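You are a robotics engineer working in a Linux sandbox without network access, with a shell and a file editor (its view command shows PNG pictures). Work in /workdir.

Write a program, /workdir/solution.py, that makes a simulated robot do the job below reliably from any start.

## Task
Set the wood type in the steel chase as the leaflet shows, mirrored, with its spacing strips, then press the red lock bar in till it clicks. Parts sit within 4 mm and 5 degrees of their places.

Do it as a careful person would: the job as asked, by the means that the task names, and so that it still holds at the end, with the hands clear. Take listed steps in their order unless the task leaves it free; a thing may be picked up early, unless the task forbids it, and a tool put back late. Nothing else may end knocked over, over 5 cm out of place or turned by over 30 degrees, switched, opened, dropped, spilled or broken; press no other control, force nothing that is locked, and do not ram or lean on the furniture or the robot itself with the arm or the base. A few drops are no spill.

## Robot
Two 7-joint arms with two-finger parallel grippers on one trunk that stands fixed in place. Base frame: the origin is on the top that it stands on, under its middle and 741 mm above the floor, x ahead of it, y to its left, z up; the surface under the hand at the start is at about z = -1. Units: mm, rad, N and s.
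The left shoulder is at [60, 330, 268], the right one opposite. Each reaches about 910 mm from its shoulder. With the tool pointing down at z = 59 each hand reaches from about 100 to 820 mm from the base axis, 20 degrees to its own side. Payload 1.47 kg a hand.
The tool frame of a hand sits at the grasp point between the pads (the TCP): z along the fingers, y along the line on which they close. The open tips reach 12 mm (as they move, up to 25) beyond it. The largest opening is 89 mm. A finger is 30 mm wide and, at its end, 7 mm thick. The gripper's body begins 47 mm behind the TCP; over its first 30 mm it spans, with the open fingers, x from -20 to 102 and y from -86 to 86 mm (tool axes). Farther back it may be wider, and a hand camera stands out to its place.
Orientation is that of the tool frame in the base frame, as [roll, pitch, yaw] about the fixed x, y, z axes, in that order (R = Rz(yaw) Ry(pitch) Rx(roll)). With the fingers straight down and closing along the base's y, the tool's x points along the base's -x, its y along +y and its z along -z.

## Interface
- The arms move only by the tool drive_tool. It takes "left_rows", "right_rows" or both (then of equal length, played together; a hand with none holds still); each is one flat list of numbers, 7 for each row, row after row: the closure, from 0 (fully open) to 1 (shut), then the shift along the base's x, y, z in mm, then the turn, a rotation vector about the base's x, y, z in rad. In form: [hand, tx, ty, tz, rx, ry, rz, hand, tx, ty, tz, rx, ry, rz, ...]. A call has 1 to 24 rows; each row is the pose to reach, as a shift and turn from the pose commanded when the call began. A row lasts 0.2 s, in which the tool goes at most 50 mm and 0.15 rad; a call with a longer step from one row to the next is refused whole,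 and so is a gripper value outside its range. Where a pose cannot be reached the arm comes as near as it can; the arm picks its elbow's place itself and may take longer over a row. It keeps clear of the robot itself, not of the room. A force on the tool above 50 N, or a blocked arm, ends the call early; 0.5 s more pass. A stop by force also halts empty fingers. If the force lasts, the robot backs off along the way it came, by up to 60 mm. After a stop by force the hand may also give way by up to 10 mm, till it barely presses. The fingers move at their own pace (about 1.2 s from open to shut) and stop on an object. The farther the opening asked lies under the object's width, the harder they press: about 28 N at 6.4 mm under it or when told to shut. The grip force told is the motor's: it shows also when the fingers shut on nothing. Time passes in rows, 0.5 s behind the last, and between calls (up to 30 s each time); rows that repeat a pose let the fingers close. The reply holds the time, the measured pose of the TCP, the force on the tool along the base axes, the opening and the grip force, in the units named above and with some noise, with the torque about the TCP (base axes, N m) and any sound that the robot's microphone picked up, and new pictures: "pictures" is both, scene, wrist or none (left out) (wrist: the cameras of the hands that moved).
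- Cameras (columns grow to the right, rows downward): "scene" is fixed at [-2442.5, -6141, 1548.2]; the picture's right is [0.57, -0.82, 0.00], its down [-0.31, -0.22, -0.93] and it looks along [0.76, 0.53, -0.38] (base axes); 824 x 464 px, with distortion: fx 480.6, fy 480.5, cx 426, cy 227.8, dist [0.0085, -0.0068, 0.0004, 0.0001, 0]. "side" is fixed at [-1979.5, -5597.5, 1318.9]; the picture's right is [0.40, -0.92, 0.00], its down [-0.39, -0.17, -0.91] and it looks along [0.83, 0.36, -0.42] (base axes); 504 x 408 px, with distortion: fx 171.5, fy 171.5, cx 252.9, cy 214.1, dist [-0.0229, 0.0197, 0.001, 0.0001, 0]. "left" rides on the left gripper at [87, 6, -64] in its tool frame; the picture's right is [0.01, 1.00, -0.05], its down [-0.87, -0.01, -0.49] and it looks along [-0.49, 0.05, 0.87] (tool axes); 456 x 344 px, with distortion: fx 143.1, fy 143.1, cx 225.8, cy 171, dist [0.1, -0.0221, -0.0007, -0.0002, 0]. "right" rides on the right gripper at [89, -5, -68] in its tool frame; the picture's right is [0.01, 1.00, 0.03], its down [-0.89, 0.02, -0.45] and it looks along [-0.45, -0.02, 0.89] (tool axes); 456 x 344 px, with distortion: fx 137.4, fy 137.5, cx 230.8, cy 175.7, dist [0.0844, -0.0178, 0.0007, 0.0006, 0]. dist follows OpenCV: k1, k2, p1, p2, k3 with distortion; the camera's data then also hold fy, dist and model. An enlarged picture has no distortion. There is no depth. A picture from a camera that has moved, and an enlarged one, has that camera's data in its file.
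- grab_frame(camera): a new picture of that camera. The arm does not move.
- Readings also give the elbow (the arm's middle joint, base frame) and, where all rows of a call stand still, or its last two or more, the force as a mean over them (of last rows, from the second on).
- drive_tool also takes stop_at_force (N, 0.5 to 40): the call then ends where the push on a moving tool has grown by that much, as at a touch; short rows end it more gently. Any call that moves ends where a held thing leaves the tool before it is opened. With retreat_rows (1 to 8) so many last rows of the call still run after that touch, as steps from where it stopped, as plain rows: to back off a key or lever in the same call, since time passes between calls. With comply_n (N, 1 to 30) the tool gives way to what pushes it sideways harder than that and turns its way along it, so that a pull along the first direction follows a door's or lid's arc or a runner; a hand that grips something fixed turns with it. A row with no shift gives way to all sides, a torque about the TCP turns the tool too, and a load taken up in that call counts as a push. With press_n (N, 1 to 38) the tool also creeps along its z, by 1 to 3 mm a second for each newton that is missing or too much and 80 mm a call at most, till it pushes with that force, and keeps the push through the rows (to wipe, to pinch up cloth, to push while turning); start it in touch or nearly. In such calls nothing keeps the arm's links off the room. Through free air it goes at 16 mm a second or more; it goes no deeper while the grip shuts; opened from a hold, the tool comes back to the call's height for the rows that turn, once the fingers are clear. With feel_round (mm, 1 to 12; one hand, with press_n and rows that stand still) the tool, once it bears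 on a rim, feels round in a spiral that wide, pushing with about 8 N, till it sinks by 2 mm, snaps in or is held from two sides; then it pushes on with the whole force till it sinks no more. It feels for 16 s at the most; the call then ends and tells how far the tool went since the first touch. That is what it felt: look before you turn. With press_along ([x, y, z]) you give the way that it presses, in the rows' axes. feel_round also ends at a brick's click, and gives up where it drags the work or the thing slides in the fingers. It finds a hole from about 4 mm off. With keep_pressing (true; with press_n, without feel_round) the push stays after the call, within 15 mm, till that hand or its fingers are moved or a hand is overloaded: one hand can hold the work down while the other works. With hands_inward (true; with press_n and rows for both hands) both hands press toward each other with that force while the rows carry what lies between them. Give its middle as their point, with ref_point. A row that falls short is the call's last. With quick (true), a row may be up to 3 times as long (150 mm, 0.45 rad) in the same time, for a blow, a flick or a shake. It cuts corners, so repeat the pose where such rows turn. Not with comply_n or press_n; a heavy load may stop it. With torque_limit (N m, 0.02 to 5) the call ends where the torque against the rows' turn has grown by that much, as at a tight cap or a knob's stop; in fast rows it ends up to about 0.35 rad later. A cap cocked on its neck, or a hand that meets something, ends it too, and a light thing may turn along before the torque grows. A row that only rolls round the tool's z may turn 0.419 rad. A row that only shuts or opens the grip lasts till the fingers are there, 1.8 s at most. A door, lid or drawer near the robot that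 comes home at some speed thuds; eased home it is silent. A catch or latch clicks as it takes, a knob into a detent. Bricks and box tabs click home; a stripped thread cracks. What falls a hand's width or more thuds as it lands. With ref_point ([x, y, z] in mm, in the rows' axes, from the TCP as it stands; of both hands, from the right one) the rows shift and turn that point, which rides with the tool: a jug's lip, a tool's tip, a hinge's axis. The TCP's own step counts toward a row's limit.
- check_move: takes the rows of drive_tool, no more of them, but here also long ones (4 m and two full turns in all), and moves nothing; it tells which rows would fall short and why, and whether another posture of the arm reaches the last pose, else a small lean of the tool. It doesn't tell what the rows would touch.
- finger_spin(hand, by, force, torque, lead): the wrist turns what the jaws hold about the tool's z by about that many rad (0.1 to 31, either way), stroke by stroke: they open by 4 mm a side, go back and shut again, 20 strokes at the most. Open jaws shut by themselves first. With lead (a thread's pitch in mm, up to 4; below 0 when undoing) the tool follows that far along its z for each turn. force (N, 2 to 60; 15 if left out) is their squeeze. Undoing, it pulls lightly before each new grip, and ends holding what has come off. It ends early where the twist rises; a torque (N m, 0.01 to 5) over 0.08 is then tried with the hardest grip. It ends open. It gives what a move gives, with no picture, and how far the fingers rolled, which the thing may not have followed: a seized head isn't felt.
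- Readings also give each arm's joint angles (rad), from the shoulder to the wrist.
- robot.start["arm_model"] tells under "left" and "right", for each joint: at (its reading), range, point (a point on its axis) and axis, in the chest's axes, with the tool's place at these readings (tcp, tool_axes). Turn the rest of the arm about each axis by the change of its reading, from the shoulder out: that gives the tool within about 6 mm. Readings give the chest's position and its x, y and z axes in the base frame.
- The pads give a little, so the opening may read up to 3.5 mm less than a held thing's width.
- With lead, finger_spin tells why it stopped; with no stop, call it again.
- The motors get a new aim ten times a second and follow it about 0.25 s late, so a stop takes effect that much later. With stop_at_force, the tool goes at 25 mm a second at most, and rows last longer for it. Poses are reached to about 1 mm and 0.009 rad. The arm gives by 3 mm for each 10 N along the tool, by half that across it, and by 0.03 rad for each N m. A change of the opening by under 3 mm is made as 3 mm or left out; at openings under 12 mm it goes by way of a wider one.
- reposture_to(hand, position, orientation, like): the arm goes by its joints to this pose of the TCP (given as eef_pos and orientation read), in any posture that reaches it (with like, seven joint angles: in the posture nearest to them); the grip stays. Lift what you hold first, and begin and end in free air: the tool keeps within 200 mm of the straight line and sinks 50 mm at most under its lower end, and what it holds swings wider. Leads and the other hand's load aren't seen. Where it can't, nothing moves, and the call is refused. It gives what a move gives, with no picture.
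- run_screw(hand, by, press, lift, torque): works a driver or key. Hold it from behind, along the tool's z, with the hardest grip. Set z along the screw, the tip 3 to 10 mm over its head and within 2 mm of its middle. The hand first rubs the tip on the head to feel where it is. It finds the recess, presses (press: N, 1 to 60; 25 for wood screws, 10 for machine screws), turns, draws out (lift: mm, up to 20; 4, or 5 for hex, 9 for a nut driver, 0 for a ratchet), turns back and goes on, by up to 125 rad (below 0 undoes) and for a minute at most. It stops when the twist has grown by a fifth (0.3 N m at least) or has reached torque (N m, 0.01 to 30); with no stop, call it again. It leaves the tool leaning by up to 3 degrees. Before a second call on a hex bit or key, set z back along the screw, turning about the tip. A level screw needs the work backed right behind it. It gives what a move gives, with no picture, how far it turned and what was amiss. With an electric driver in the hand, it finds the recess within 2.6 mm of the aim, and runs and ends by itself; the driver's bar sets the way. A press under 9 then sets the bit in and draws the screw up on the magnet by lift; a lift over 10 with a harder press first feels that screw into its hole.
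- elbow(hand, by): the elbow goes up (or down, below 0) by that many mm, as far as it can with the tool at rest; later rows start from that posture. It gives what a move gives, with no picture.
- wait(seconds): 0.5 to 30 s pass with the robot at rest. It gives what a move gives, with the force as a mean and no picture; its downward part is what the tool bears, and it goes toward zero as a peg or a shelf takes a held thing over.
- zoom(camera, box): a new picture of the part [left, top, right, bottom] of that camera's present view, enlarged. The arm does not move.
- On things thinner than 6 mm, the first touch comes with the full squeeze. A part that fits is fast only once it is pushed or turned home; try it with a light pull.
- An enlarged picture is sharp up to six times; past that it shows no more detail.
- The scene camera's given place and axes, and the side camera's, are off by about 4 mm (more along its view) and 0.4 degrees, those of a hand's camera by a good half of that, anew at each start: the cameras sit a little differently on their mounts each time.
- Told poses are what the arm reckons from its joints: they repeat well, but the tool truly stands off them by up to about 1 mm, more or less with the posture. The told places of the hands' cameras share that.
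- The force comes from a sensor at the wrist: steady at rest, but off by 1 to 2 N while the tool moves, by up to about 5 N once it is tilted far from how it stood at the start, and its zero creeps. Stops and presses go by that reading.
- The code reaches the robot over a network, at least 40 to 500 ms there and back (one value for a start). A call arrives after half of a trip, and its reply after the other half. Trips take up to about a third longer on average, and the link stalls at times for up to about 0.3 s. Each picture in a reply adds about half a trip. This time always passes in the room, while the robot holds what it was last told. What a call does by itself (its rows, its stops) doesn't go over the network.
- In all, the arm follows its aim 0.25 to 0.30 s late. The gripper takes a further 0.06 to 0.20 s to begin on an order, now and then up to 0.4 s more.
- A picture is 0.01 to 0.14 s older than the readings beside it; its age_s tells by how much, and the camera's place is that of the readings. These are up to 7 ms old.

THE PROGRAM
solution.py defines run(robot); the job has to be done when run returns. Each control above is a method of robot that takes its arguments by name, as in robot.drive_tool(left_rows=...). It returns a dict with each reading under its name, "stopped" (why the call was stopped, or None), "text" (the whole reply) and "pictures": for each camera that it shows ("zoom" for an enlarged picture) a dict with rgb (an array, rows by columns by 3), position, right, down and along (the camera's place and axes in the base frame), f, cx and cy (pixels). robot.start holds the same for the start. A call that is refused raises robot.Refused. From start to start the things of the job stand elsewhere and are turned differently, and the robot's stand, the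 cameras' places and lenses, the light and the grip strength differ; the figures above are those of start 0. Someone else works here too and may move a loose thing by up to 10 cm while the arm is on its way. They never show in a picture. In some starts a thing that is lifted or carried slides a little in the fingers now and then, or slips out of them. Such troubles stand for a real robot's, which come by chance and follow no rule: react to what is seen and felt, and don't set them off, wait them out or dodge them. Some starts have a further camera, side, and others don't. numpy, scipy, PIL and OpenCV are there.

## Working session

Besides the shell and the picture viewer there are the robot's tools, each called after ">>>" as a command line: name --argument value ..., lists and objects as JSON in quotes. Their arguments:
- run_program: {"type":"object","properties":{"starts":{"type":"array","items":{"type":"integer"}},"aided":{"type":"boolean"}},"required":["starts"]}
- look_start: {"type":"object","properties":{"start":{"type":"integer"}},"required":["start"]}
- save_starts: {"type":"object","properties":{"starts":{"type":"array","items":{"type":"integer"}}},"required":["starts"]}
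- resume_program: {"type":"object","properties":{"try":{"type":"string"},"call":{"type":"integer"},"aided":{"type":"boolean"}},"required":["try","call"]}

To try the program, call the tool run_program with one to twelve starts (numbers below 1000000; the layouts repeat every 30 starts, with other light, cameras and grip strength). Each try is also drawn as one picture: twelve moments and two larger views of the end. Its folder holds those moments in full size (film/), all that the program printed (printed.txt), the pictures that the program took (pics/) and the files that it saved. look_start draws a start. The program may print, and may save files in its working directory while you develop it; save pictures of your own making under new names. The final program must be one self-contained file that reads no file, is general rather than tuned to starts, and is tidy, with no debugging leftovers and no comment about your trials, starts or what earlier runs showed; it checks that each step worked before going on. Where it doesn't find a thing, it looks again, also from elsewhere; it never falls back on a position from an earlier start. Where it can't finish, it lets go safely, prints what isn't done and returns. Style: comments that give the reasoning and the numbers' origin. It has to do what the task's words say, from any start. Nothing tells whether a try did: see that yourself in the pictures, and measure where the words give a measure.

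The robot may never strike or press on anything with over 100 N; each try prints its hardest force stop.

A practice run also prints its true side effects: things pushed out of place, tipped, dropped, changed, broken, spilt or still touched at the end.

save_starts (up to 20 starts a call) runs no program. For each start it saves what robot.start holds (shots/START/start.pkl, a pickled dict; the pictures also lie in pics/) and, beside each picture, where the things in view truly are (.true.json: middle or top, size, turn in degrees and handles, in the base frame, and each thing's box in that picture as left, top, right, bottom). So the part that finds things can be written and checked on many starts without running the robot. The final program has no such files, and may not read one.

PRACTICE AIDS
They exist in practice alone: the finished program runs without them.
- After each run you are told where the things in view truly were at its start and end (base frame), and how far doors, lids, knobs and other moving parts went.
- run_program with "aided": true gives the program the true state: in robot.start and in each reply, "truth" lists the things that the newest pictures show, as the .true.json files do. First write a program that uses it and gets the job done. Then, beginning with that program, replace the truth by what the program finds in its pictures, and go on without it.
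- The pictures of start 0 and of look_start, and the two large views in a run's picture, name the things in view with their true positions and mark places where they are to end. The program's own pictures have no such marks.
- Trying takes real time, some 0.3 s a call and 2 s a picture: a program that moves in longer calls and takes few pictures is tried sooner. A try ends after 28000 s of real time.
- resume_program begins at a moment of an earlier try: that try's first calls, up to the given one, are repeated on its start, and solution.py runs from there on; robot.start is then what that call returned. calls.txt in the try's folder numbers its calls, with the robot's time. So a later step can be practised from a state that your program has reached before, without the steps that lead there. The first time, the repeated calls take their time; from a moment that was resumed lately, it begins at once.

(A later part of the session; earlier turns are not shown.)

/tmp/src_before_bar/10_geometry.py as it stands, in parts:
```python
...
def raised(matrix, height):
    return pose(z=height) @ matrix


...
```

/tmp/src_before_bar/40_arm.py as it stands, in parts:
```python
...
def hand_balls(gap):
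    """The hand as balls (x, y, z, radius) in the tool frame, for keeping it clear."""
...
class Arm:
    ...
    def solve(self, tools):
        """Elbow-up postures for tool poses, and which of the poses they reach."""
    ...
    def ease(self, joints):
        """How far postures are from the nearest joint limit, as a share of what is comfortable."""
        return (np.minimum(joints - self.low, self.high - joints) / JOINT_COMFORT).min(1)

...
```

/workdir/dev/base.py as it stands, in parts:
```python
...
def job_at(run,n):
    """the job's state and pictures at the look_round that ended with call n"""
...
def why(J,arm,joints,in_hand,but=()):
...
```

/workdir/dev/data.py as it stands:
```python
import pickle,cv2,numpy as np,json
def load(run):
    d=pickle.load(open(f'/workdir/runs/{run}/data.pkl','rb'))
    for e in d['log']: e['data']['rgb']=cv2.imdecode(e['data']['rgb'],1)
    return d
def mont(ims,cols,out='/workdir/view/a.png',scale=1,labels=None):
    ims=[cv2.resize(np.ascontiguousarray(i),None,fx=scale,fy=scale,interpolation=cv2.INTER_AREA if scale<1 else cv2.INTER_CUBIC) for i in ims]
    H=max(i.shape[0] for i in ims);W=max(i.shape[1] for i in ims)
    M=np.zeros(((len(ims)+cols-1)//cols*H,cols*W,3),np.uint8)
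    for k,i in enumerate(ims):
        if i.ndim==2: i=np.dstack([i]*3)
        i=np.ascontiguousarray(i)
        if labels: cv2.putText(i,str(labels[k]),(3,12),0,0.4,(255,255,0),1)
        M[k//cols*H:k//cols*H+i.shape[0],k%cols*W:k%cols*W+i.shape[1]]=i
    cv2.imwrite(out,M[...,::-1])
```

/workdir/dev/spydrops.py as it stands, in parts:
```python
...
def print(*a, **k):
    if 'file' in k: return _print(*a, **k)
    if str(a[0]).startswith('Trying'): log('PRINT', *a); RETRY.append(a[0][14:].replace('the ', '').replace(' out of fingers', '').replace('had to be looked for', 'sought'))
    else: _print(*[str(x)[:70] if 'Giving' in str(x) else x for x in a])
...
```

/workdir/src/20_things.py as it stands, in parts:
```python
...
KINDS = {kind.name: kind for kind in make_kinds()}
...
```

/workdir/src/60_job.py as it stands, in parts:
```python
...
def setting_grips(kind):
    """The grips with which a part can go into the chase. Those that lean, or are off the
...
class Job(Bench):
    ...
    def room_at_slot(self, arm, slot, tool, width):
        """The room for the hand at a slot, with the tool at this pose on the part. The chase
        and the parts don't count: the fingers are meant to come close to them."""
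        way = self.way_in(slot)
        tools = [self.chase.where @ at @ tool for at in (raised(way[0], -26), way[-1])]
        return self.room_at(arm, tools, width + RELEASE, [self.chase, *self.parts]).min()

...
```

>>> run_program --starts '[15,22,24,25,26,27,28,29]' --aided true

```text
start 15: the program ran to its end; ended at 1140 s after 667 calls; force stops 0; side effects: none; picture: runs/025_start15/film.png
truly, at the start (base frame, mm): steel chase middle [337.0, -155.0, 4.0], turned -47.0 degrees; green spacing strip middle [668.0, -380.0, 2.0], turned -148.0 degrees; brown spacing strip middle [-65.0, 141.0, 2.0], turned -10.0 degrees; brown spacing strip middle [149.0, 142.0, 2.0], turned -42.0 degrees; wood letter c middle [505.0, -111.0, 8.0], turned -17.0 degrees; wood letter u middle [117.0, -79.0, 8.0], turned -80.0 degrees; wood letter r middle [277.0, 85.0, 8.0], turned 74.0 degrees; wood letter r middle [168.0, -349.0, 8.0], turned -37.0 degrees; wood letter y middle [218.0, -272.0, 8.0], turned 52.0 degrees; wood letter w middle [36.0, -81.0, 8.0], turned -141.0 degrees; wood letter e middle [108.0, -196.0, 8.0], turned -6.0 degrees; wood letter e middle [117.0, 66.0, 8.0], turned -105.0 degrees; wood letter k middle [593.0, -390.0, 8.0], turned 125.0 degrees; star block middle [261.0, 4.0, 8.0], turned -152.0 degrees; lock bar middle [496.0, -516.0, 7.0], turned -107.0 degrees; leaflet middle [509.0, 124.0, 129.0], turned -47.0 degrees
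truly, at the end (base frame, mm): steel chase middle [338.0, -155.0, 4.0], turned -47.0 degrees; green spacing strip middle [283.0, -96.0, 6.0], turned 133.0 degrees; brown spacing strip middle [346.0, -160.0, 6.0], turned -47.0 degrees; brown spacing strip middle [392.0, -119.0, 6.0], turned -47.0 degrees; wood letter c middle [413.0, -187.0, 12.0], turned -47.0 degrees; wood letter u middle [393.0, -166.0, 12.0], turned -47.0 degrees; wood letter r middle [350.0, -119.0, 12.0], turned -47.0 degrees; wood letter r middle [372.0, -143.0, 12.0], turned -47.0 degrees; wood letter y middle [327.0, -94.0, 12.0], turned -47.0 degrees; wood letter w middle [362.0, -224.0, 12.0], turned -47.0 degrees; wood letter e middle [322.0, -180.0, 12.0], turned -47.0 degrees; wood letter e middle [339.0, -198.0, 12.0], turned -48.0 degrees; wood letter k middle [303.0, -159.0, 12.0], turned -47.0 degrees; star block middle [280.0, -135.0, 12.0], turned 133.0 degrees; lock bar middle [299.0, -205.0, 11.0], turned -48.0 degrees
The forme is set, and the lock bar has clicked.
R: DROP green. DROP brown. DROP R. R sought. R lies otherwise than it seemed. DROP U. DROP C. left arm has no clear way. DROP E. E lies otherwise than it seemed.
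set 14 real 1266 cpu 101

start 22: the program ran to its end; ended at 2207 s after 1122 calls; force stops 0; side effects: none; picture: runs/025_start22/film.png
truly, at the start (base frame, mm): steel chase middle [231.0, -188.0, 8.0], turned -83.0 degrees; green spacing strip middle [313.0, -399.0, 6.0], turned -156.0 degrees; brown spacing strip middle [326.0, 47.0, 6.0], turned 92.0 degrees; brown spacing strip middle [235.0, 267.0, 6.0], turned 109.0 degrees; wood letter c middle [114.0, -488.0, 11.0], turned -94.0 degrees; wood letter u middle [62.0, -561.0, 11.0], turned 73.0 degrees; wood letter r middle [41.0, -90.0, 11.0], turned -72.0 degrees; wood letter r middle [-73.0, 65.0, 11.0], turned -169.0 degrees; wood letter y middle [71.0, -194.0, 11.0], turned -29.0 degrees; wood letter w middle [108.0, 125.0, 11.0], turned 42.0 degrees; wood letter e middle [220.0, 112.0, 11.0], turned -145.0 degrees; wood letter e middle [138.0, 20.0, 11.0], turned -129.0 degrees; wood letter k middle [83.0, -412.0, 11.0], turned 111.0 degrees; star block middle [201.0, -38.0, 11.0], turned 162.0 degrees; lock bar middle [361.0, -679.0, 10.0], turned 36.0 degrees; leaflet middle [501.0, -146.0, 132.0], turned -83.0 degrees
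truly, at the end (base frame, mm): steel chase middle [231.0, -188.0, 8.0], turned -83.0 degrees; green spacing strip middle [222.0, -109.0, 10.0], turned -83.0 degrees; brown spacing strip middle [297.0, -191.0, 10.0], turned 97.0 degrees; brown spacing strip middle [235.0, -197.0, 10.0], turned 97.0 degrees; wood letter c middle [274.0, -258.0, 15.0], turned -83.0 degrees; wood letter u middle [270.0, -229.0, 15.0], turned -83.0 degrees; wood letter r middle [263.0, -167.0, 15.0], turned -83.0 degrees; wood letter r middle [267.0, -199.0, 15.0], turned -83.0 degrees; wood letter y middle [259.0, -133.0, 15.0], turned -83.0 degrees; wood letter w middle [176.0, -26.0, 11.0], turned 0.0 degrees; wood letter e middle [207.0, -224.0, 15.0], turned -83.0 degrees; wood letter e middle [204.0, -200.0, 15.0], turned -83.0 degrees; wood letter k middle [201.0, -171.0, 15.0], turned -83.0 degrees; star block middle [197.0, -138.0, 15.0], turned 97.0 degrees; lock bar middle [361.0, -679.0, 10.0], turned 36.0 degrees
Giving up: the W could not be set. Still to do: set the W, set the loc
R: DROP green. green strip slid in fingers. right arm has no clear way. no hand can get at R. left arm has no clear way. right arm has no clear way.x2 left arm has no clear way.x2 right arm has no clear way.x2 no hand can get at R. left arm has no clear way. right arm has no clear way.x2 DROP R. DROP U. DROP brown.
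set 12 real 2086 cpu 190

start 24: the program ran to its end; ended at 1503 s after 738 calls; force stops 0; side effects: none; picture: runs/025_start24/film.png
truly, at the start (base frame, mm): steel chase middle [353.0, -135.0, 6.0], turned -95.0 degrees; green spacing strip middle [479.0, -377.0, 4.0], turned 154.0 degrees; brown spacing strip middle [302.0, 44.0, 4.0], turned 18.0 degrees; brown spacing strip middle [309.0, 361.0, 4.0], turned 77.0 degrees; wood letter c middle [213.0, -424.0, 10.0], turned 46.0 degrees; wood letter u middle [409.0, 276.0, 10.0], turned -85.0 degrees; wood letter r middle [193.0, -360.0, 10.0], turned -132.0 degrees; wood letter r middle [362.0, -558.0, 10.0], turned -173.0 degrees; wood letter y middle [141.0, -150.0, 10.0], turned 120.0 degrees; wood letter w middle [155.0, -233.0, 10.0], turned -16.0 degrees; wood letter e middle [462.0, -596.0, 10.0], turned 82.0 degrees; wood letter k middle [481.0, 35.0, 10.0], turned 35.0 degrees; star block middle [472.0, 138.0, 10.0], turned 57.0 degrees; lock bar middle [224.0, -631.0, 9.0], turned -10.0 degrees; wood letter t middle [398.0, -378.0, 10.0], turned -74.0 degrees; wood letter a middle [310.0, -364.0, 10.0], turned -92.0 degrees
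truly, at the end (base frame, mm): steel chase middle [353.0, -135.0, 6.0], turned -95.0 degrees; green spacing strip middle [359.0, -56.0, 8.0], turned 85.0 degrees; brown spacing strip middle [416.0, -151.0, 8.0], turned 85.0 degrees; brown spacing strip middle [355.0, -145.0, 8.0], turned 85.0 degrees; wood letter c middle [380.0, -213.0, 14.0], turned -95.0 degrees; wood letter u middle [383.0, -183.0, 14.0], turned -95.0 degrees; wood letter r middle [388.0, -120.0, 14.0], turned -95.0 degrees; wood letter r middle [385.0, -152.0, 14.0], turned -95.0 degrees; wood letter y middle [391.0, -87.0, 14.0], turned -95.0 degrees; wood letter w middle [319.0, -199.0, 14.0], turned -95.0 degrees; wood letter e middle [324.0, -141.0, 14.0], turned -95.0 degrees; wood letter e middle [322.0, -165.0, 14.0], turned -95.0 degrees; wood letter k middle [326.0, -112.0, 14.0], turned -95.0 degrees; star block middle [329.0, -79.0, 14.0], turned 85.0 degrees; lock bar middle [290.0, -140.0, 13.0], turned -95.0 degrees
The forme is set, and the lock bar has clicked.
R: DROP green. DROP brown. left arm has no clear way.x5 DROP star. star slipped. DROP K. DROP E. E slipped. DROP W. DROP lock . fingers met something on way down to lock bar.x2
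set 14 real 1503 cpu 115

start 25: the program ran to its end; ended at 1148 s after 717 calls; force stops 0; side effects: none; picture: runs/025_start25/film.png
truly, at the start (base frame, mm): steel chase middle [351.0, -194.0, 3.0], turned 79.0 degrees; green spacing strip middle [521.0, 164.0, 1.0], turned -171.0 degrees; brown spacing strip middle [316.0, 276.0, 1.0], turned -15.0 degrees; brown spacing strip middle [387.0, -494.0, 1.0], turned -132.0 degrees; wood letter c middle [93.0, -431.0, 7.0], turned -92.0 degrees; wood letter u middle [403.0, 11.0, 7.0], turned -39.0 degrees; wood letter r middle [206.0, 149.0, 7.0], turned -122.0 degrees; wood letter r middle [281.0, -564.0, 7.0], turned 88.0 degrees; wood letter y middle [155.0, -286.0, 7.0], turned 177.0 degrees; wood letter w middle [283.0, 9.0, 7.0], turned 67.0 degrees; wood letter e middle [439.0, 90.0, 7.0], turned -114.0 degrees; wood letter e middle [157.0, -480.0, 7.0], turned -6.0 degrees; star block middle [170.0, -91.0, 7.0], turned -46.0 degrees; lock bar middle [59.0, -578.0, 6.0], turned -160.0 degrees; leaflet middle [584.0, -202.0, 128.0], turned -100.0 degrees; wood letter t middle [264.0, -502.0, 7.0], turned -92.0 degrees
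truly, at the end (base frame, mm): steel chase middle [351.0, -194.0, 3.0], turned 79.0 degrees; green spacing strip middle [336.0, -273.0, 5.0], turned -101.0 degrees; brown spacing strip middle [350.0, -184.0, 5.0], turned 79.0 degrees; brown spacing strip middle [289.0, -172.0, 5.0], turned 79.0 degrees; wood letter c middle [332.0, -113.0, 11.0], turned 79.0 degrees; wood letter u middle [327.0, -143.0, 11.0], turned 79.0 degrees; wood letter r middle [321.0, -174.0, 11.0], turned 79.0 degrees; wood letter r middle [315.0, -205.0, 11.0], turned 79.0 degrees; wood letter y middle [308.0, -239.0, 11.0], turned 79.0 degrees; wood letter w middle [392.0, -133.0, 11.0], turned 79.0 degrees; wood letter e middle [380.0, -192.0, 11.0], turned 79.0 degrees; wood letter e middle [385.0, -168.0, 11.0], turned 79.0 degrees; wood letter k middle [375.0, -220.0, 11.0], turned 79.0 degrees; star block middle [369.0, -252.0, 11.0], turned -101.0 degrees; lock bar middle [414.0, -196.0, 10.0], turned 79.0 degrees
The forme is set, and the lock bar has clicked.
R: DROP green. DROP brown. brown strip sought. DROP Y. DROP R. DROP brown. brown strip sought. DROP star. DROP E. E sought. DROP lock .
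set 14 real 1270 cpu 99

start 26: the program ran to its end; ended at 1300 s after 767 calls; force stops 0; side effects: none; picture: runs/025_start26/film.png
truly, at the start (base frame, mm): steel chase middle [336.0, -127.0, 2.0], turned -94.0 degrees; green spacing strip middle [222.0, 302.0, 0.0], turned -68.0 degrees; brown spacing strip middle [399.0, 151.0, 0.0], turned -95.0 degrees; brown spacing strip middle [499.0, -166.0, 0.0], turned -93.0 degrees; wood letter c middle [455.0, 106.0, 6.0], turned -2.0 degrees; wood letter u middle [499.0, -396.0, 6.0], turned -163.0 degrees; wood letter r middle [295.0, 158.0, 6.0], turned -36.0 degrees; wood letter k middle [445.0, -452.0, 6.0], turned 76.0 degrees; star block middle [319.0, -417.0, 6.0], turned -33.0 degrees; lock bar middle [439.0, -549.0, 5.0], turned 41.0 degrees; leaflet middle [652.0, -97.0, 127.0], turned -84.0 degrees; red poster ink tin middle [611.0, 242.0, 24.0], turned -82.0 degrees; wood letter t middle [372.0, -336.0, 6.0], turned -55.0 degrees; proof pad middle [635.0, -544.0, 0.0], turned -136.0 degrees; wood letter a middle [291.0, -287.0, 6.0], turned -66.0 degrees
truly, at the end (base frame, mm): steel chase middle [336.0, -126.0, 2.0], turned -94.0 degrees; green spacing strip middle [342.0, -47.0, 4.0], turned 86.0 degrees; brown spacing strip middle [338.0, -136.0, 4.0], turned 86.0 degrees; brown spacing strip middle [399.0, -142.0, 4.0], turned 86.0 degrees; wood letter c middle [364.0, -205.0, 10.0], turned -94.0 degrees; wood letter u middle [366.0, -174.0, 10.0], turned -94.0 degrees; wood letter r middle [368.0, -143.0, 10.0], turned -94.0 degrees; wood letter r middle [371.0, -111.0, 10.0], turned -94.0 degrees; wood letter y middle [373.0, -77.0, 10.0], turned -94.0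 degrees; wood letter w middle [302.0, -191.0, 10.0], turned -95.0 degrees; wood letter e middle [305.0, -156.0, 10.0], turned -94.0 degrees; wood letter e middle [307.0, -132.0, 10.0], turned -94.0 degrees; wood letter k middle [309.0, -104.0, 10.0], turned -94.0 degrees; star block middle [312.0, -71.0, 10.0], turned -94.0 degrees; lock bar middle [117.0, -144.0, 5.0], turned 45.0 degrees; wood letter a middle [291.0, -287.0, 6.0], turned -66.0 degrees
Giving up: the lock bar could not be set. Still to do: set the lock ba
R: DROP brown. DROP Y. Y lies otherwise than it seemed. DROP R. DROP C. C lies otherwise than it seemed. DROP brown. DROP star. DROP K. K lies otherwise than it seemed. DROP W. DROP lock . right arm has no clear way.x33
set 13 real 1416 cpu 170

start 27: the program ran to its end; ended at 1395 s after 706 calls; force stops 0; side effects: none; picture: runs/025_start27/film.png
truly, at the start (base frame, mm): steel chase middle [372.0, 75.0, 0.0], turned 88.0 degrees; green spacing strip middle [498.0, 345.0, -2.0], turned 103.0 degrees; brown spacing strip middle [340.0, 470.0, -2.0], turned 155.0 degrees; brown spacing strip middle [462.0, -227.0, -2.0], turned -118.0 degrees; wood letter c middle [134.0, -14.0, 4.0], turned -113.0 degrees; wood letter u middle [340.0, 562.0, 4.0], turned 16.0 degrees; wood letter y middle [317.0, 252.0, 4.0], turned -81.0 degrees; wood letter w middle [369.0, -106.0, 4.0], turned 126.0 degrees; wood letter e middle [199.0, 170.0, 4.0], turned -9.0 degrees; wood letter e middle [245.0, 351.0, 4.0], turned 132.0 degrees; wood letter k middle [307.0, -339.0, 4.0], turned 5.0 degrees; star block middle [174.0, 55.0, 4.0], turned 70.0 degrees; lock bar middle [419.0, -424.0, 3.0], turned 43.0 degrees; leaflet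 middle [620.0, 33.0, 125.0], turned -89.0 degrees; wood letter t middle [404.0, -205.0, 4.0], turned -110.0 degrees; proof pad middle [612.0, -425.0, -2.0], turned -114.0 degrees
truly, at the end (base frame, mm): steel chase middle [372.0, 75.0, 0.0], turned 88.0 degrees; green spacing strip middle [370.0, -5.0, 2.0], turned -92.0 degrees; brown spacing strip middle [370.0, 84.0, 2.0], turned 88.0 degrees; brown spacing strip middle [308.0, 86.0, 2.0], turned -92.0 degrees; wood letter c middle [341.0, 152.0, 8.0], turned 88.0 degrees; wood letter u middle [340.0, 122.0, 8.0], turned 88.0 degrees; wood letter r middle [338.0, 58.0, 8.0], turned 88.0 degrees; wood letter r middle [339.0, 90.0, 8.0], turned 88.0 degrees; wood letter y middle [337.0, 24.0, 8.0], turned 88.0 degrees; wood letter w middle [403.0, 141.0, 8.0], turned 88.0 degrees; wood letter e middle [401.0, 82.0, 8.0], turned 88.0 degrees; wood letter e middle [402.0, 106.0, 8.0], turned 88.0 degrees; wood letter k middle [400.0, 53.0, 8.0], turned 88.0 degrees; star block middle [399.0, 20.0, 8.0], turned -92.0 degrees; lock bar middle [435.0, 83.0, 7.0], turned 88.0 degrees
The forme is set, and the lock bar has clicked.
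R: DROP green. DROP brown. right arm has no clear way. R slipped. DROP C. brown strip sought. no hand can get at brown strip.x2 DROP star. DROP E. E lies otherwise than it seemed. DROP W.
set 14 real 1416 cpu 104

start 28: the program ran to its end; ended at 1452 s after 781 calls; force stops 0; side effects: none; picture: runs/025_start28/film.png
truly, at the start (base frame, mm): steel chase middle [331.0, 104.0, 4.0], turned -102.0 degrees; green spacing strip middle [281.0, 302.0, 2.0], turned 73.0 degrees; brown spacing strip middle [387.0, -144.0, 2.0], turned -113.0 degrees; brown spacing strip middle [377.0, 598.0, 2.0], turned -91.0 degrees; wood letter c middle [280.0, 365.0, 8.0], turned 153.0 degrees; wood letter r middle [453.0, -159.0, 8.0], turned 140.0 degrees; wood letter r middle [121.0, 135.0, 8.0], turned -89.0 degrees; wood letter y middle [396.0, 268.0, 8.0], turned -116.0 degrees; wood letter w middle [470.0, 277.0, 8.0], turned 74.0 degrees; wood letter e middle [505.0, -190.0, 8.0], turned 53.0 degrees; wood letter e middle [495.0, 376.0, 8.0], turned -74.0 degrees; wood letter k middle [484.0, 18.0, 8.0], turned -85.0 degrees; star block middle [156.0, 427.0, 8.0], turned -72.0 degrees; lock bar middle [387.0, -362.0, 7.0], turned -17.0 degrees; leaflet middle [658.0, 118.0, 129.0], turned -96.0 degrees; wood letter a middle [287.0, -55.0, 8.0], turned -73.0 degrees
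truly, at the end (base frame, mm): steel chase middle [331.0, 104.0, 4.0], turned -102.0 degrees; green spacing strip middle [347.0, 183.0, 6.0], turned 78.0 degrees; brown spacing strip middle [392.0, 81.0, 6.0], turned -102.0 degrees; brown spacing strip middle [332.0, 95.0, 6.0], turned 78.0 degrees; wood letter c middle [349.0, 23.0, 12.0], turned -102.0 degrees; wood letter u middle [355.0, 53.0, 12.0], turned -102.0 degrees; wood letter r middle [361.0, 84.0, 12.0], turned -102.0 degrees; wood letter r middle [368.0, 115.0, 12.0], turned -102.0 degrees; wood letter y middle [374.0, 148.0, 12.0], turned -102.0 degrees; wood letter w middle [290.0, 45.0, 12.0], turned -102.0 degrees; wood letter e middle [297.0, 79.0, 12.0], turned -102.0 degrees; wood letter e middle [302.0, 102.0, 12.0], turned -102.0 degrees; wood letter k middle [307.0, 130.0, 12.0], turned -102.0 degrees; star block middle [314.0, 163.0, 12.0], turned 78.0 degrees; lock bar middle [268.0, 107.0, 11.0], turned -102.0 degrees
The forme is set, and the lock bar has clicked.
R: DROP green. DROP brown. DROP Y. DROP R. R sought. left arm has no clear way.x2 DROP U. DROP C. DROP E. E lies otherwise than it seemed. DROP E. E lies otherwise than it seemed. DROP W.
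set 14 real 1482 cpu 114

start 29: the program ran to its end; ended at 1244 s after 748 calls; force stops 0; side effects: none; picture: runs/025_start29/film.png
truly, at the start (base frame, mm): steel chase middle [352.0, -53.0, 2.0], turned -13.0 degrees; green spacing strip middle [419.0, 183.0, 0.0], turned -177.0 degrees; brown spacing strip middle [422.0, -289.0, 0.0], turned -96.0 degrees; brown spacing strip middle [251.0, 362.0, 0.0], turned 114.0 degrees; wood letter c middle [334.0, 210.0, 5.0], turned 127.0 degrees; wood letter u middle [490.0, 342.0, 5.0], turned 39.0 degrees; wood letter r middle [338.0, -347.0, 5.0], turned 10.0 degrees; wood letter r middle [227.0, -296.0, 5.0], turned 156.0 degrees; wood letter w middle [275.0, 118.0, 5.0], turned 93.0 degrees; wood letter e middle [310.0, 437.0, 5.0], turned 122.0 degrees; wood letter e middle [373.0, 105.0, 5.0], turned -173.0 degrees; wood letter k middle [524.0, -297.0, 5.0], turned -162.0 degrees; star block middle [341.0, 308.0, 5.0], turned 177.0 degrees; lock bar middle [202.0, -448.0, 4.0], turned 2.0 degrees; wood letter t middle [341.0, -246.0, 5.0], turned -139.0 degrees; leaflet middle [626.0, -20.0, 126.0], turned -85.0 degrees
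truly, at the end (base frame, mm): steel chase middle [352.0, -53.0, 2.0], turned -13.0 degrees; green spacing strip middle [274.0, -35.0, 4.0], turned 167.0 degrees; brown spacing strip middle [376.0, 8.0, 4.0], turned -13.0 degrees; brown spacing strip middle [363.0, -52.0, 4.0], turned -13.0 degrees; wood letter c middle [432.0, -36.0, 9.0], turned -13.0 degrees; wood letter u middle [404.0, -29.0, 9.0], turned -13.0 degrees; wood letter r middle [373.0, -23.0, 9.0], turned -13.0 degrees; wood letter r middle [342.0, -16.0, 9.0], turned -13.0 degrees; wood letter y middle [309.0, -8.0, 9.0], turned -13.0 degrees; wood letter w middle [412.0, -95.0, 9.0], turned -13.0 degrees; wood letter e middle [378.0, -87.0, 9.0], turned -13.0 degrees; wood letter e middle [354.0, -82.0, 9.0], turned -13.0 degrees; wood letter k middle [326.0, -76.0, 9.0], turned -13.0 degrees; star block middle [293.0, -68.0, 9.0], turned 167.0 degrees; lock bar middle [348.0, -116.0, 8.0], turned -12.0 degrees
The forme is set, and the lock bar has clicked.
R: DROP green. DROP brown. DROP Y. left arm has no clear way.x7 R slipped. DROP U. fingers met something on way down to brown strip. brown strip sought. brown strip slipped. star slipped. DROP K. E slipped. DROP lock .
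set 14 real 1328 cpu 115
```

```bash
cd /workdir/dev; n=$(grep -n "DROP lock" ../runs/025_start26/log.txt | head -1 | cut -d: -f1); tail -n +$n ../runs/025_start26/log.txt | grep -v "TROUBLE\|recognised\|search \|inspect " | sed 's/  */ /g' | cut -c1-150 | head -64; echo ....; tail -8 ../runs/025_start26/log.txt | cut -c1-150
```

```text
[708 1190] DROP lock bar table [ 200. -325. 48.94] [ 524. 1265. 2064.]
[709 1191] . drive r 1 [ 241.2 -283.1 74.8] F [ 0.2 -0.1 0.5] gap 24.3 
[709 1191] PRINT Trying again: DROP lock .
[710 1193] . repos r 0 [ 266.7 -276.7 119. ] F [0. 0. 0.7] gap 24.3 
[711 1194] . repos r 0 [ 292.7 -270.2 164.2] F [0. 0. 0.5] gap 24.3 
[714 1198] . repos r 0 [ 292.6 -270.1 163.7] F [ 0. -0.8 0.3] gap 24.3 
[717 1201] . repos r 0 [ 292.6 -270. 164.2] F [ 0.4 -0.3 0.3] gap 24.3 
[719 1201] inspected lock bar True [ 212.78 -312.31 5.94] [ 738. 1752. 1752.] lean 1.55 score 0.92 ev 238 seen 0.67 err [-0.71 0.02 -0.69] 0.3deg tilt
[719 1201] pick lock bar
[719 1201] grip right tilt 1.57 width 12.0 gap 25.0 [ 0. 0. 17.]
[720 1208] . repos r 0 [ 231.9 -323.3 81.4] F [ 0.1 -0.4 0.4] gap 24.3 
[721 1208] sight r lock bar [ 213.31 -312.49 6.28] [ 740. 1750. 1750.] score 0.93 weak 0.68 seen 0.57 err [-0.16 -0.18 0.29] 0.1deg tilt 90 
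[722 1212] . drive r 20 [ 225.3 -315.8 40. ] F [ 0.3 -0.1 0.5] gap 24.3 
[723 1214] . drive r 2 [ 225.1 -315.7 39.9] F [-0.1 0. 0.7] gap 12.2 
[724 1214] held lock bar tips [ 0.16 11.06 5.84] axis [ 432.17 -901.79] yaw -432 score 0.96 weak 0.91 seen 0.37 err [-0.01 0.19 0.39] -0.3deg tilt 91
[725 1216] . drive r 5 [ 232.7 -323.5 82.3] F [ 0.2 -0.3 -1.4] gap 12.2 
[725 1216] set_aside right
[726 1219] . repos r 0 [ 245.2 -266.3 77.1] F [ 0.1 -0.7 -0.7] gap 12.2 
[727 1221] . repos r 0 [ 237.4 -200.8 72.3] F [-0.1 -0.5 -0.8] gap 12.2 
[728 1222] . repos r 0 [ 205.7 -136.4 66.9] F [ 0.2 -0.9 -0.5] gap 12.2 
[729 1224] . repos r 0 [ 95.8 -136.1 67.5] F [ 0.4 -0.1 -0.8] gap 12.2 
[730 1224] held lock bar tips [-0.16 11.67 5.62] axis [ 433.04 -901.37] yaw -433 score 0.96 weak 0.91 seen 0.37 err [ 0.18 -0.94 0.58] 0.0deg tilt 36
[731 1228] . drive r 18 [ 95.8 -136. 26.9] F [ 0.4 -0.9 -0.7] gap 12.2 
[732 1230] . drive r 2 [ 95.9 -136.1 26.5] F [ 0.1 -0.4 0.2] gap 24.3 
[733 1231] . drive r 6 [ 75.4 -131.4 68.4] F [ 0.4 -0.3 0.7] gap 24.3 
[733 1231] pick lock bar
[733 1231] grip left tilt 0.0 width 12 gap 20 [ 0 -4 15]
[733 1231] park right
[734 1231] REFUSED reposture_to [ 75.09 -240.89 68.43] it found no way there; nothing moved
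[734 1231] PRINT Trying again: the right arm has no clear way.
[734 1231] pick lock bar
[734 1231] grip left tilt 0.0 width 12 gap 20 [ 0 -4 15]
[734 1231] park right
[735 1231] REFUSED reposture_to [ 75.09 -240.89 68.43] it found no way there; nothing moved
[735 1231] PRINT Trying again: the right arm has no clear way.
[735 1231] pick lock bar
[735 1231] grip left tilt 0.0 width 12 gap 20 [ 0 -4 15]
[735 1231] park right
[736 1231] REFUSED reposture_to [ 75.09 -240.89 68.43] it found no way there; nothing moved
[736 1231] PRINT Trying again: the right arm has no clear way.
[736 1231] pick lock bar
[736 1231] grip left tilt 0.0 width 12 gap 20 [ 0 -4 15]
[736 1231] park right
[737 1231] REFUSED reposture_to [ 75.09 -240.89 68.43] it found no way there; nothing moved
[737 1231] PRINT Trying again: the right arm has no clear way.
[737 1231] pick lock bar
[737 1231] grip left tilt 0.0 width 12 gap 20 [ 0 -4 15]
[737 1231] park right
[738 1231] REFUSED reposture_to [ 75.09 -240.89 68.43] it found no way there; nothing moved
[738 1231] PRINT Trying again: the right arm has no clear way.
[738 1231] pick lock bar
[738 1231] grip left tilt 0.0 width 12 gap 20 [ 0 -4 15]
[738 1231] park right
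[739 1231] REFUSED reposture_to [ 75.09 -240.89 68.43] it found no way there; nothing moved
[739 1231] PRINT Trying again: the right arm has no clear way.
[739 1231] pick lock bar
[739 1231] grip left tilt 0.0 width 12 gap 20 [ 0 -4 15]
[739 1231] park right
[740 1231] REFUSED reposture_to [ 75.09 -240.89 68.43] it found no way there; nothing moved
[740 1231] PRINT Trying again: the right arm has no clear way.
[740 1231] pick lock bar
[740 1231] grip left tilt 0.0 width 12 gap 20 [ 0 -4 15]
[740 1231] park right
[741 1231] REFUSED reposture_to [ 75.09 -240.89 68.43] it found no way there; nothing moved
....
[766  1231]   TROUBLE park the right arm has no clear way
[766  1231]  TROUBLE pick the right arm has no clear way
[766  1231] PRINT Trying again: the right arm has no clear way.
[766  1231] stand_down
[766  1231]  park right
[767  1231]     REFUSED reposture_to [  75.09 -240.89   68.43] it found no way there; nothing moved
[767  1231]   TROUBLE park the right arm has no clear way
[767  1231] real 1416 cpu 170
```

```bash
cd /workdir/dev; grep "PRINT" ../runs/025_start22/log.txt | sed 's/PRINT Trying again//' | tail -32 | cut -c1-80;  n=$(grep -n "pick W" ../runs/025_start22/log.txt | head -1 | cut -d: -f1); tail -n +$n ../runs/025_start22/log.txt | grep -v "TROUBLE\|recognised\|search \|inspect \|\. repos" | sed 's/  */ /g' | cut -c1-170 | head -56
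```

```text
[106   219] : DROP green.
[126   253] : the green strip slid in the fingers.
[170   340] : the right arm has no clear way.
[227   440] : no hand can get at the R.
[262   519] : the left arm has no clear way.
[267   532] : the right arm has no clear way.
[267   532] : the right arm has no clear way.
[268   536] : the left arm has no clear way.
[268   536] : the left arm has no clear way.
[269   541] : the right arm has no clear way.
[269   541] : the right arm has no clear way.
[335   633] : no hand can get at the R.
[338   647] : the left arm has no clear way.
[339   650] : the right arm has no clear way.
[339   650] : the right arm has no clear way.
[370   716] : DROP R.
[436   846] : DROP U.
[549  1082] : DROP brown.
[616  1213] : DROP star.
[637  1250] : the star caught on something.
[651  1275] : the right arm fell short of a pose.
[662  1290] : no hand can get at the K.
[701  1371] : DROP E.
[727  1416] : the E had to be looked for.
[795  1564] : DROP E.
[842  1656] : the E had to be looked for.
[863  1707] : the E lies otherwise than it seemed.
[905  1784] : the left arm has no clear way.
[908  1784] : the left arm has no clear way.
[877 1735] pick W
[877 1735] grip left tilt 0.15 width 44.0 gap 57.0 [0 0 6]
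[881 1744] . drive l 2 [109.7 117.5 73. ] F [ 0.1 0.5 -0.1] gap 56.8 
[882 1744] sight l W [107.45 125.67 0.08] [ 0. -0. 726.] score 0.98 weak 0.96 seen 1.00 err [-0.56 0.67 0.58] -0.4deg tilt 0 
[883 1749] . drive l 19 [109.8 122.6 31.4] F [0.2 0.5 0. ] gap 56.8 
[884 1751] . drive l 2 [109.8 122.5 31.5] F [0.2 0.5 0.3] gap 44.0 
[885 1751] held W tips [ 0.26 -0.57 7.96] axis [ -1.64 147.91] yaw -989 score 0.99 weak 0.98 seen 0.88 err [-1.09 0.33 0.86] -0.5deg tilt 0
[886 1753] . drive l 5 [112.1 120. 74.2] F [ 0.2 0.7 -0.4] gap 44.0 
[886 1753] set_aside left
[888 1755] held W tips [ 0.18 -1.13 8.24] axis [ -1.2 148.49] yaw -989 score 0.93 weak 0.90 seen 0.93 err [-1.14 0.43 0.48] -0.0deg tilt 0
[889 1760] . drive l 18 [125.1 69.6 31.9] F [ 0.1 0.4 -0.2] gap 44.0 
[890 1762] . drive l 2 [125.1 69.6 31.8] F [0.1 0.5 0. ] gap 56.0 
[891 1764] . drive l 5 [125.1 66.3 74.1] F [ 0.2 0.4 -0.2] gap 56.0 
[891 1764] pick W
[891 1764] grip left tilt 0.0 width 42 gap 55 [ 0. 0. 13.5]
[892 1765] . drive l 2 [125.1 66.4 73.8] F [ 0.1 0.5 -0.2] gap 56.0 
[896 1771] sight l W [125.27 73.86 -0.02] [0. 1. 0.] score 0.99 weak 0.99 seen 0.96 err [-0.71 -0.14 0.48] 0.0deg tilt 0 
[897 1776] . drive l 19 [125.4 73.7 37.2] F [ 0. 0.6 -0.1] gap 56.0 
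[898 1778] . drive l 2 [125.4 73.6 37.3] F [0.2 0.7 0.3] gap 42.0 
[899 1778] held W tips [ 0.69 0.32 13.52] axis [12.07 0.62] yaw 7 score 0.98 weak 0.97 seen 0.87 err [-1.32 0.33 0.61] -0.4deg tilt 0
[900 1780] . drive l 5 [125.1 73.9 79.7] F [-0.1 0.6 -0.5] gap 42.0 
[900 1780] set_in left W
[903 1784] REFUSED reposture_to [ 207.44 -262.58 79.78] it found no way there; nothing moved
[904 1784] REFUSED reposture_to [ 207.44 -262.58 79.78] it found no way there; nothing moved
[905 1784] REFUSED reposture_to [ 207.44 -262.58 79.78] it found no way there; nothing moved
[905 1784] PRINT Trying again: the left arm has no clear way.
[905 1784] set_in left W
[906 1784] REFUSED reposture_to [ 207.44 -262.58 79.78] it found no way there; nothing moved
[907 1784] REFUSED reposture_to [ 207.44 -262.58 79.78] it found no way there; nothing moved
[908 1784] REFUSED reposture_to [ 207.44 -262.58 79.78] it found no way there; nothing moved
[908 1784] PRINT Trying again: the left arm has no clear way.
[908 1784] set_aside left
[911 1794] held W tips [ 0.78 0.29 13.82] axis [12.8 1.64] yaw 6 score 0.98 weak 0.97 seen 0.93 err [-0.74 -0.4 -0.19] 0.0deg tilt 1
[912 1799] . drive l 18 [175.3 -25.4 38.5] F [-0.1 0.6 -0.2] gap 42.0 
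[913 1801] . drive l 2 [175.3 -25.4 38.4] F [-0.1 0.6 0.1] gap 54.0 
[914 1802] . drive l 5 [174.8 -24.9 80.3] F [ 0. 0.7 -0.1] gap 54.0 
[914 1802] pick W
[914 1802] grip left tilt 0.0 width 44.0 gap 57.0 [0 0 6]
[916 1807] . drive l 2 [175. -25.6 71. ] F [ 0. 0.6 -0.1] gap 56.8 
[917 1807] sight l W [175.13 -24.88 0.06] [ 0. -0. -0.] score 1.00 weak 1.00 seen 1.00 err [-0.87 0.11 0.56] -0.0deg tilt 0 
[918 1812] . drive l 19 [175.1 -25.7 29.6] F [-0.1 0.7 0.1] gap 56.8 
[919 1814] . drive l 2 [175.2 -25.8 29.9] F [0. 0.5 0.1] gap 44.0 
[920 1814] held W tips [ 0.5 -0.84 6.28] axis [-0.15 -5.28] yaw -1000 score 0.98 weak 0.96 seen 0.91 err [-1.29 -0.02 0.68] -0.4deg tilt 0
[921 1817] . drive l 5 [175.2 -24.6 71.4] F [ 0. 0.8 -0.2] gap 44.0 
[921 1817] set_aside left
[923 1818] held W tips [ 0.45 -0.65 6.29] axis [ 0.68 -5.4 ] yaw -1000 score 0.96 weak 0.94 seen 0.90 err [-1.42 0.39 0.07] -0.9deg tilt 0
[924 1824] . drive l 18 [175.1 -26.1 30.2] F [-0.2 0.8 -0.3] gap 44.0 
[925 1825] . drive l 2 [175.1 -26. 30.2] F [-0.1 0.7 0. ] gap 56.0 
[926 1827] . drive l 5 [175.1 -25.4 72.6] F [-0.1 0.5 0. ] gap 56.0 
[926 1827] pick W
[926 1827] grip left tilt 0.0 width 44.0 gap 57.0 [0 0 6]
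[928 1830] . drive l 2 [175.1 -25.4 71.1] F [-0.1 0.7 0. ] gap 56.0 
[929 1830] sight l W [174.73 -25.52 0.07] [ 0. -0. 3.] score 0.99 weak 0.99 seen 1.00 err [-1.27 0.47 0.57] -0.8deg tilt 0 
[930 1835] . drive l 19 [174.5 -25.9 30. ] F [-0.1 0.6 0. ] gap 56.0 
[931 1837] . drive l 2 [174.4 -25.8 30.2] F [0. 0.5 0.1] gap 44.0 
[932 1837] held W tips [ 0.03 -0.17 6.93] axis [ 1.01 -4.77] yaw -1000 score 0.96 weak 0.94 seen 0.91 err [-0.63 0.31 0.33] -0.1deg tilt 0
```

```bash
cd /workdir/dev; ls ../runs/025_start22/round* | tail -30 | xargs -n1 basename | tr '\n' ' '; cat > t38.py <<'E'
from base import *
J,pics,d=job_at('025_start22',842)
for slot in J.slots[:]:
    out=[]
    for arm in J.arms:
        for g in setting_grips(KINDS[slot.name]):
            r=J.room_at_slot(arm,slot,g.tool,g.width)
            if r>-.5 :
                out.append(f"{arm.name[0]}{g.tool[0,0]:+.0f},{g.tool[0,2]:+.1f},{g.tips[0]:.0f}:{r:.2f}")
                if slot.name=='W':
                    t=J.chase.where@raised(slot.seat,42)@g.tool; q=arm.solve(t)[0]
                    print('   ',out[-1],why(J,arm,q,hand_balls(49),[J.chase,*J.parts]),arm.ease(q))
    print(slot.name,*out)
E
python t38.py; grep "PRINT\|set_in" ../runs/019_start22/log.txt | grep -v TROUBLE | tail -12
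```

```text
round115.pkl round227.pkl round285.pkl round379.pkl round445.pkl round558.pkl round625.pkl round662.pkl round710.pkl round727.pkl round804.pkl round842.pkl green strip l+1,+0.0,0:1.00 l+1,+0.0,-45:1.00 l+1,+0.0,45:1.00 l+1,+0.5,9:1.00 l+1,-0.5,-9:1.00 l+1,-0.7,-9:0.61 l-1,+0.0,0:1.00 l-1,+0.0,-45:1.00 l-1,+0.0,45:1.00 l-1,-0.7,-9:0.80 l-1,-0.5,-9:1.00 l-1,+0.5,9:1.00 r+1,+0.0,0:0.67 r+1,+0.0,-45:0.02 r+1,+0.0,45:1.00 r+1,-0.5,-9:1.00 r+1,-0.7,-9:0.61 r-1,+0.0,0:0.67 r-1,+0.0,-45:0.02 r-1,+0.0,45:0.89 r-1,-0.7,-9:0.01 r-1,-0.5,-9:0.19
brown strip l+1,+0.0,0:1.00 l+1,+0.0,-45:1.00 l+1,+0.0,45:1.00 l+1,+0.7,9:0.41 l+1,-0.5,-9:1.00 l-1,+0.0,0:0.12 l-1,+0.0,-45:0.17 l-1,+0.0,45:0.08 l-1,+0.7,9:0.43 r+1,+0.0,0:0.79 r+1,+0.0,-45:1.00 r+1,+0.0,45:0.44 r+1,+0.7,9:0.12 r+1,+0.5,9:0.40 r+1,-0.5,-9:0.57 r+1,-0.7,-9:1.00 r-1,+0.0,0:0.79 r-1,+0.0,-45:1.00 r-1,+0.0,45:0.44 r-1,-0.7,-9:0.33 r-1,-0.5,-9:0.57 r-1,+0.5,9:1.00 r-1,+0.7,9:0.86
Y l+1,+0.0,0:1.00 l+1,+0.7,9:0.41 l+1,-0.5,-9:1.00 l-1,+0.0,0:0.14 l-1,+0.7,9:0.63 r+1,+0.0,0:1.00 r+1,+0.7,9:0.12 r+1,+0.5,9:0.35 r+1,-0.5,-9:0.41 r+1,-0.7,-9:0.58 r-1,+0.0,0:1.00 r-1,-0.7,-9:0.49 r-1,-0.5,-9:0.41 r-1,+0.5,9:1.00 r-1,+0.7,9:1.00
R l+1,+0.0,0:1.00 l+1,+0.7,9:0.41 l+1,-0.5,-9:1.00 l-1,+0.0,0:0.10 l-1,+0.7,9:0.41 r+1,+0.0,0:0.80 r+1,+0.7,9:0.13 r+1,+0.5,9:0.41 r+1,-0.5,-9:0.30 r+1,-0.7,-9:0.70 r-1,+0.0,0:0.80 r-1,-0.7,-9:0.46 r-1,-0.5,-9:0.30 r-1,+0.5,9:1.00 r-1,+0.7,9:1.00
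R l+1,+0.0,0:1.00 l+1,+0.7,9:0.19 l+1,-0.5,-9:0.66 l-1,+0.0,0:0.07 l-1,+0.7,9:0.19 r+1,+0.0,0:0.46 r+1,+0.7,9:0.15 r+1,+0.5,9:0.48 r+1,-0.5,-9:0.30 r+1,-0.7,-9:0.93 r-1,+0.0,0:0.46 r-1,-0.7,-9:0.41 r-1,-0.5,-9:0.30 r-1,+0.5,9:1.00 r-1,+0.7,9:1.00
U l+1,+0.0,2:1.00 l-1,+0.0,2:0.04 r+1,+0.0,2:0.19 r+1,+0.7,9:0.17 r+1,+0.5,9:0.56 r+1,-0.5,-9:0.41 r+1,-0.7,-9:1.00 r-1,+0.0,2:0.19 r-1,-0.7,-9:0.36 r-1,-0.5,-9:0.41 r-1,+0.5,9:1.00 r-1,+0.7,9:1.00
C l+1,+0.0,2:1.00 l-1,+0.0,2:0.02 r+1,+0.0,2:0.02 r+1,+0.7,9:0.20 r+1,+0.5,9:0.66 r+1,-0.5,-9:0.55 r+1,-0.7,-9:1.00 r-1,+0.0,2:0.02 r-1,-0.7,-9:0.31 r-1,-0.5,-9:0.55 r-1,+0.5,9:1.00 r-1,+0.7,9:1.00
brown strip l+1,+0.0,0:1.00 l+1,+0.0,-45:1.00 l+1,+0.0,45:1.00 l+1,+0.7,9:0.06 l+1,-0.5,-9:0.86 l-1,+0.7,9:0.06 r+1,+0.0,-45:0.20 r+1,+0.5,9:0.23 r-1,+0.0,-45:0.20 r-1,+0.5,9:1.00 r-1,+0.7,9:0.87
star l+1,+0.0,0:1.00 l+1,+0.7,9:0.01 l+1,-0.5,-9:1.00 l+1,-0.7,-9:0.24 l-1,+0.7,9:0.01 r+1,+0.0,0:0.25 r+1,+0.5,9:0.16 r-1,+0.0,0:0.25 r-1,+0.5,9:1.00 r-1,+0.7,9:1.00
K l+1,+0.0,0:1.00 l+1,+0.7,9:0.03 l+1,-0.5,-9:0.82 l-1,+0.7,9:0.03 r+1,+0.5,9:0.21 r-1,+0.5,9:1.00 r-1,+0.7,9:1.00
E l+1,+0.0,4:1.00 l+1,-0.5,-9:0.59 r+1,+0.5,9:0.28 r-1,+0.5,9:1.00 r-1,+0.7,9:1.00
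E l+1,+0.0,4:1.00 r+1,+0.7,9:0.01 r+1,+0.5,9:0.36 r-1,+0.5,9:1.00 r-1,+0.7,9:1.00
    l+1,+0.0,0:0.72 [(0.82, 'column', (0, 40)), (2.43, 'other', (0, 9, 3)), (2.56, 'foot3', (0, 6))] [3.59]
    r+1,+0.7,9:0.04 [(4.55, 'foot8', (0, 40)), (5.15, 'self', (0, 0, 1)), (5.68, 'leaflet', (0, 19))] [0.2]
    r+1,+0.5,9:0.49 [(3.75, 'foot8', (0, 40)), (4.31, 'self', (0, 0, 1)), (5.85, 'leaflet', (0, 19))] [0.65]
    r+1,-0.7,-9:-0.00 [(1.82, 'foot8', (0, 40)), (4.83, 'A', (0, 10)), (5.69, 'leaflet', (0, 19))] [0.14]
    r-1,-0.7,-9:0.20 [(1.82, 'foot8', (0, 19)), (5.69, 'leaflet', (0, 40)), (5.7, 'self', (0, 8, 0))] [0.14]
    r-1,+0.5,9:0.49 [(3.75, 'foot8', (0, 19)), (5.85, 'leaflet', (0, 40)), (5.92, 'leaflet', (0, 40))] [0.8]
    r-1,+0.7,9:1.00 [(4.55, 'foot8', (0, 19)), (5.68, 'leaflet', (0, 40)), (5.7, 'leaflet', (0, 40))] [2.05]
W l+1,+0.0,0:0.72 r+1,+0.7,9:0.04 r+1,+0.5,9:0.49 r+1,-0.7,-9:-0.00 r-1,-0.7,-9:0.20 r-1,+0.5,9:0.49 r-1,+0.7,9:1.00
lock bar l+1,+0.0,0:0.75 l+1,-0.5,-9:-0.07 r+1,+0.5,9:0.10 r-1,+0.5,9:1.00 r-1,+0.7,9:1.00
[370   695] set_in right U
[397   741] set_in right C
[472   865] set_in right brown strip
[501   918] set_in right star
[515   944] PRINT Trying again: the right arm fell short of a pose.
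[526   960] PRINT Trying again: no hand can get at the K.
[546  1004] set_in right K
[562  1032] set_in right E
[579  1061] set_in right E
[610  1123] set_in right W
[628  1156] set_in right W
[806  1392] PRINT Trying again: the chase had to be looked for.
```

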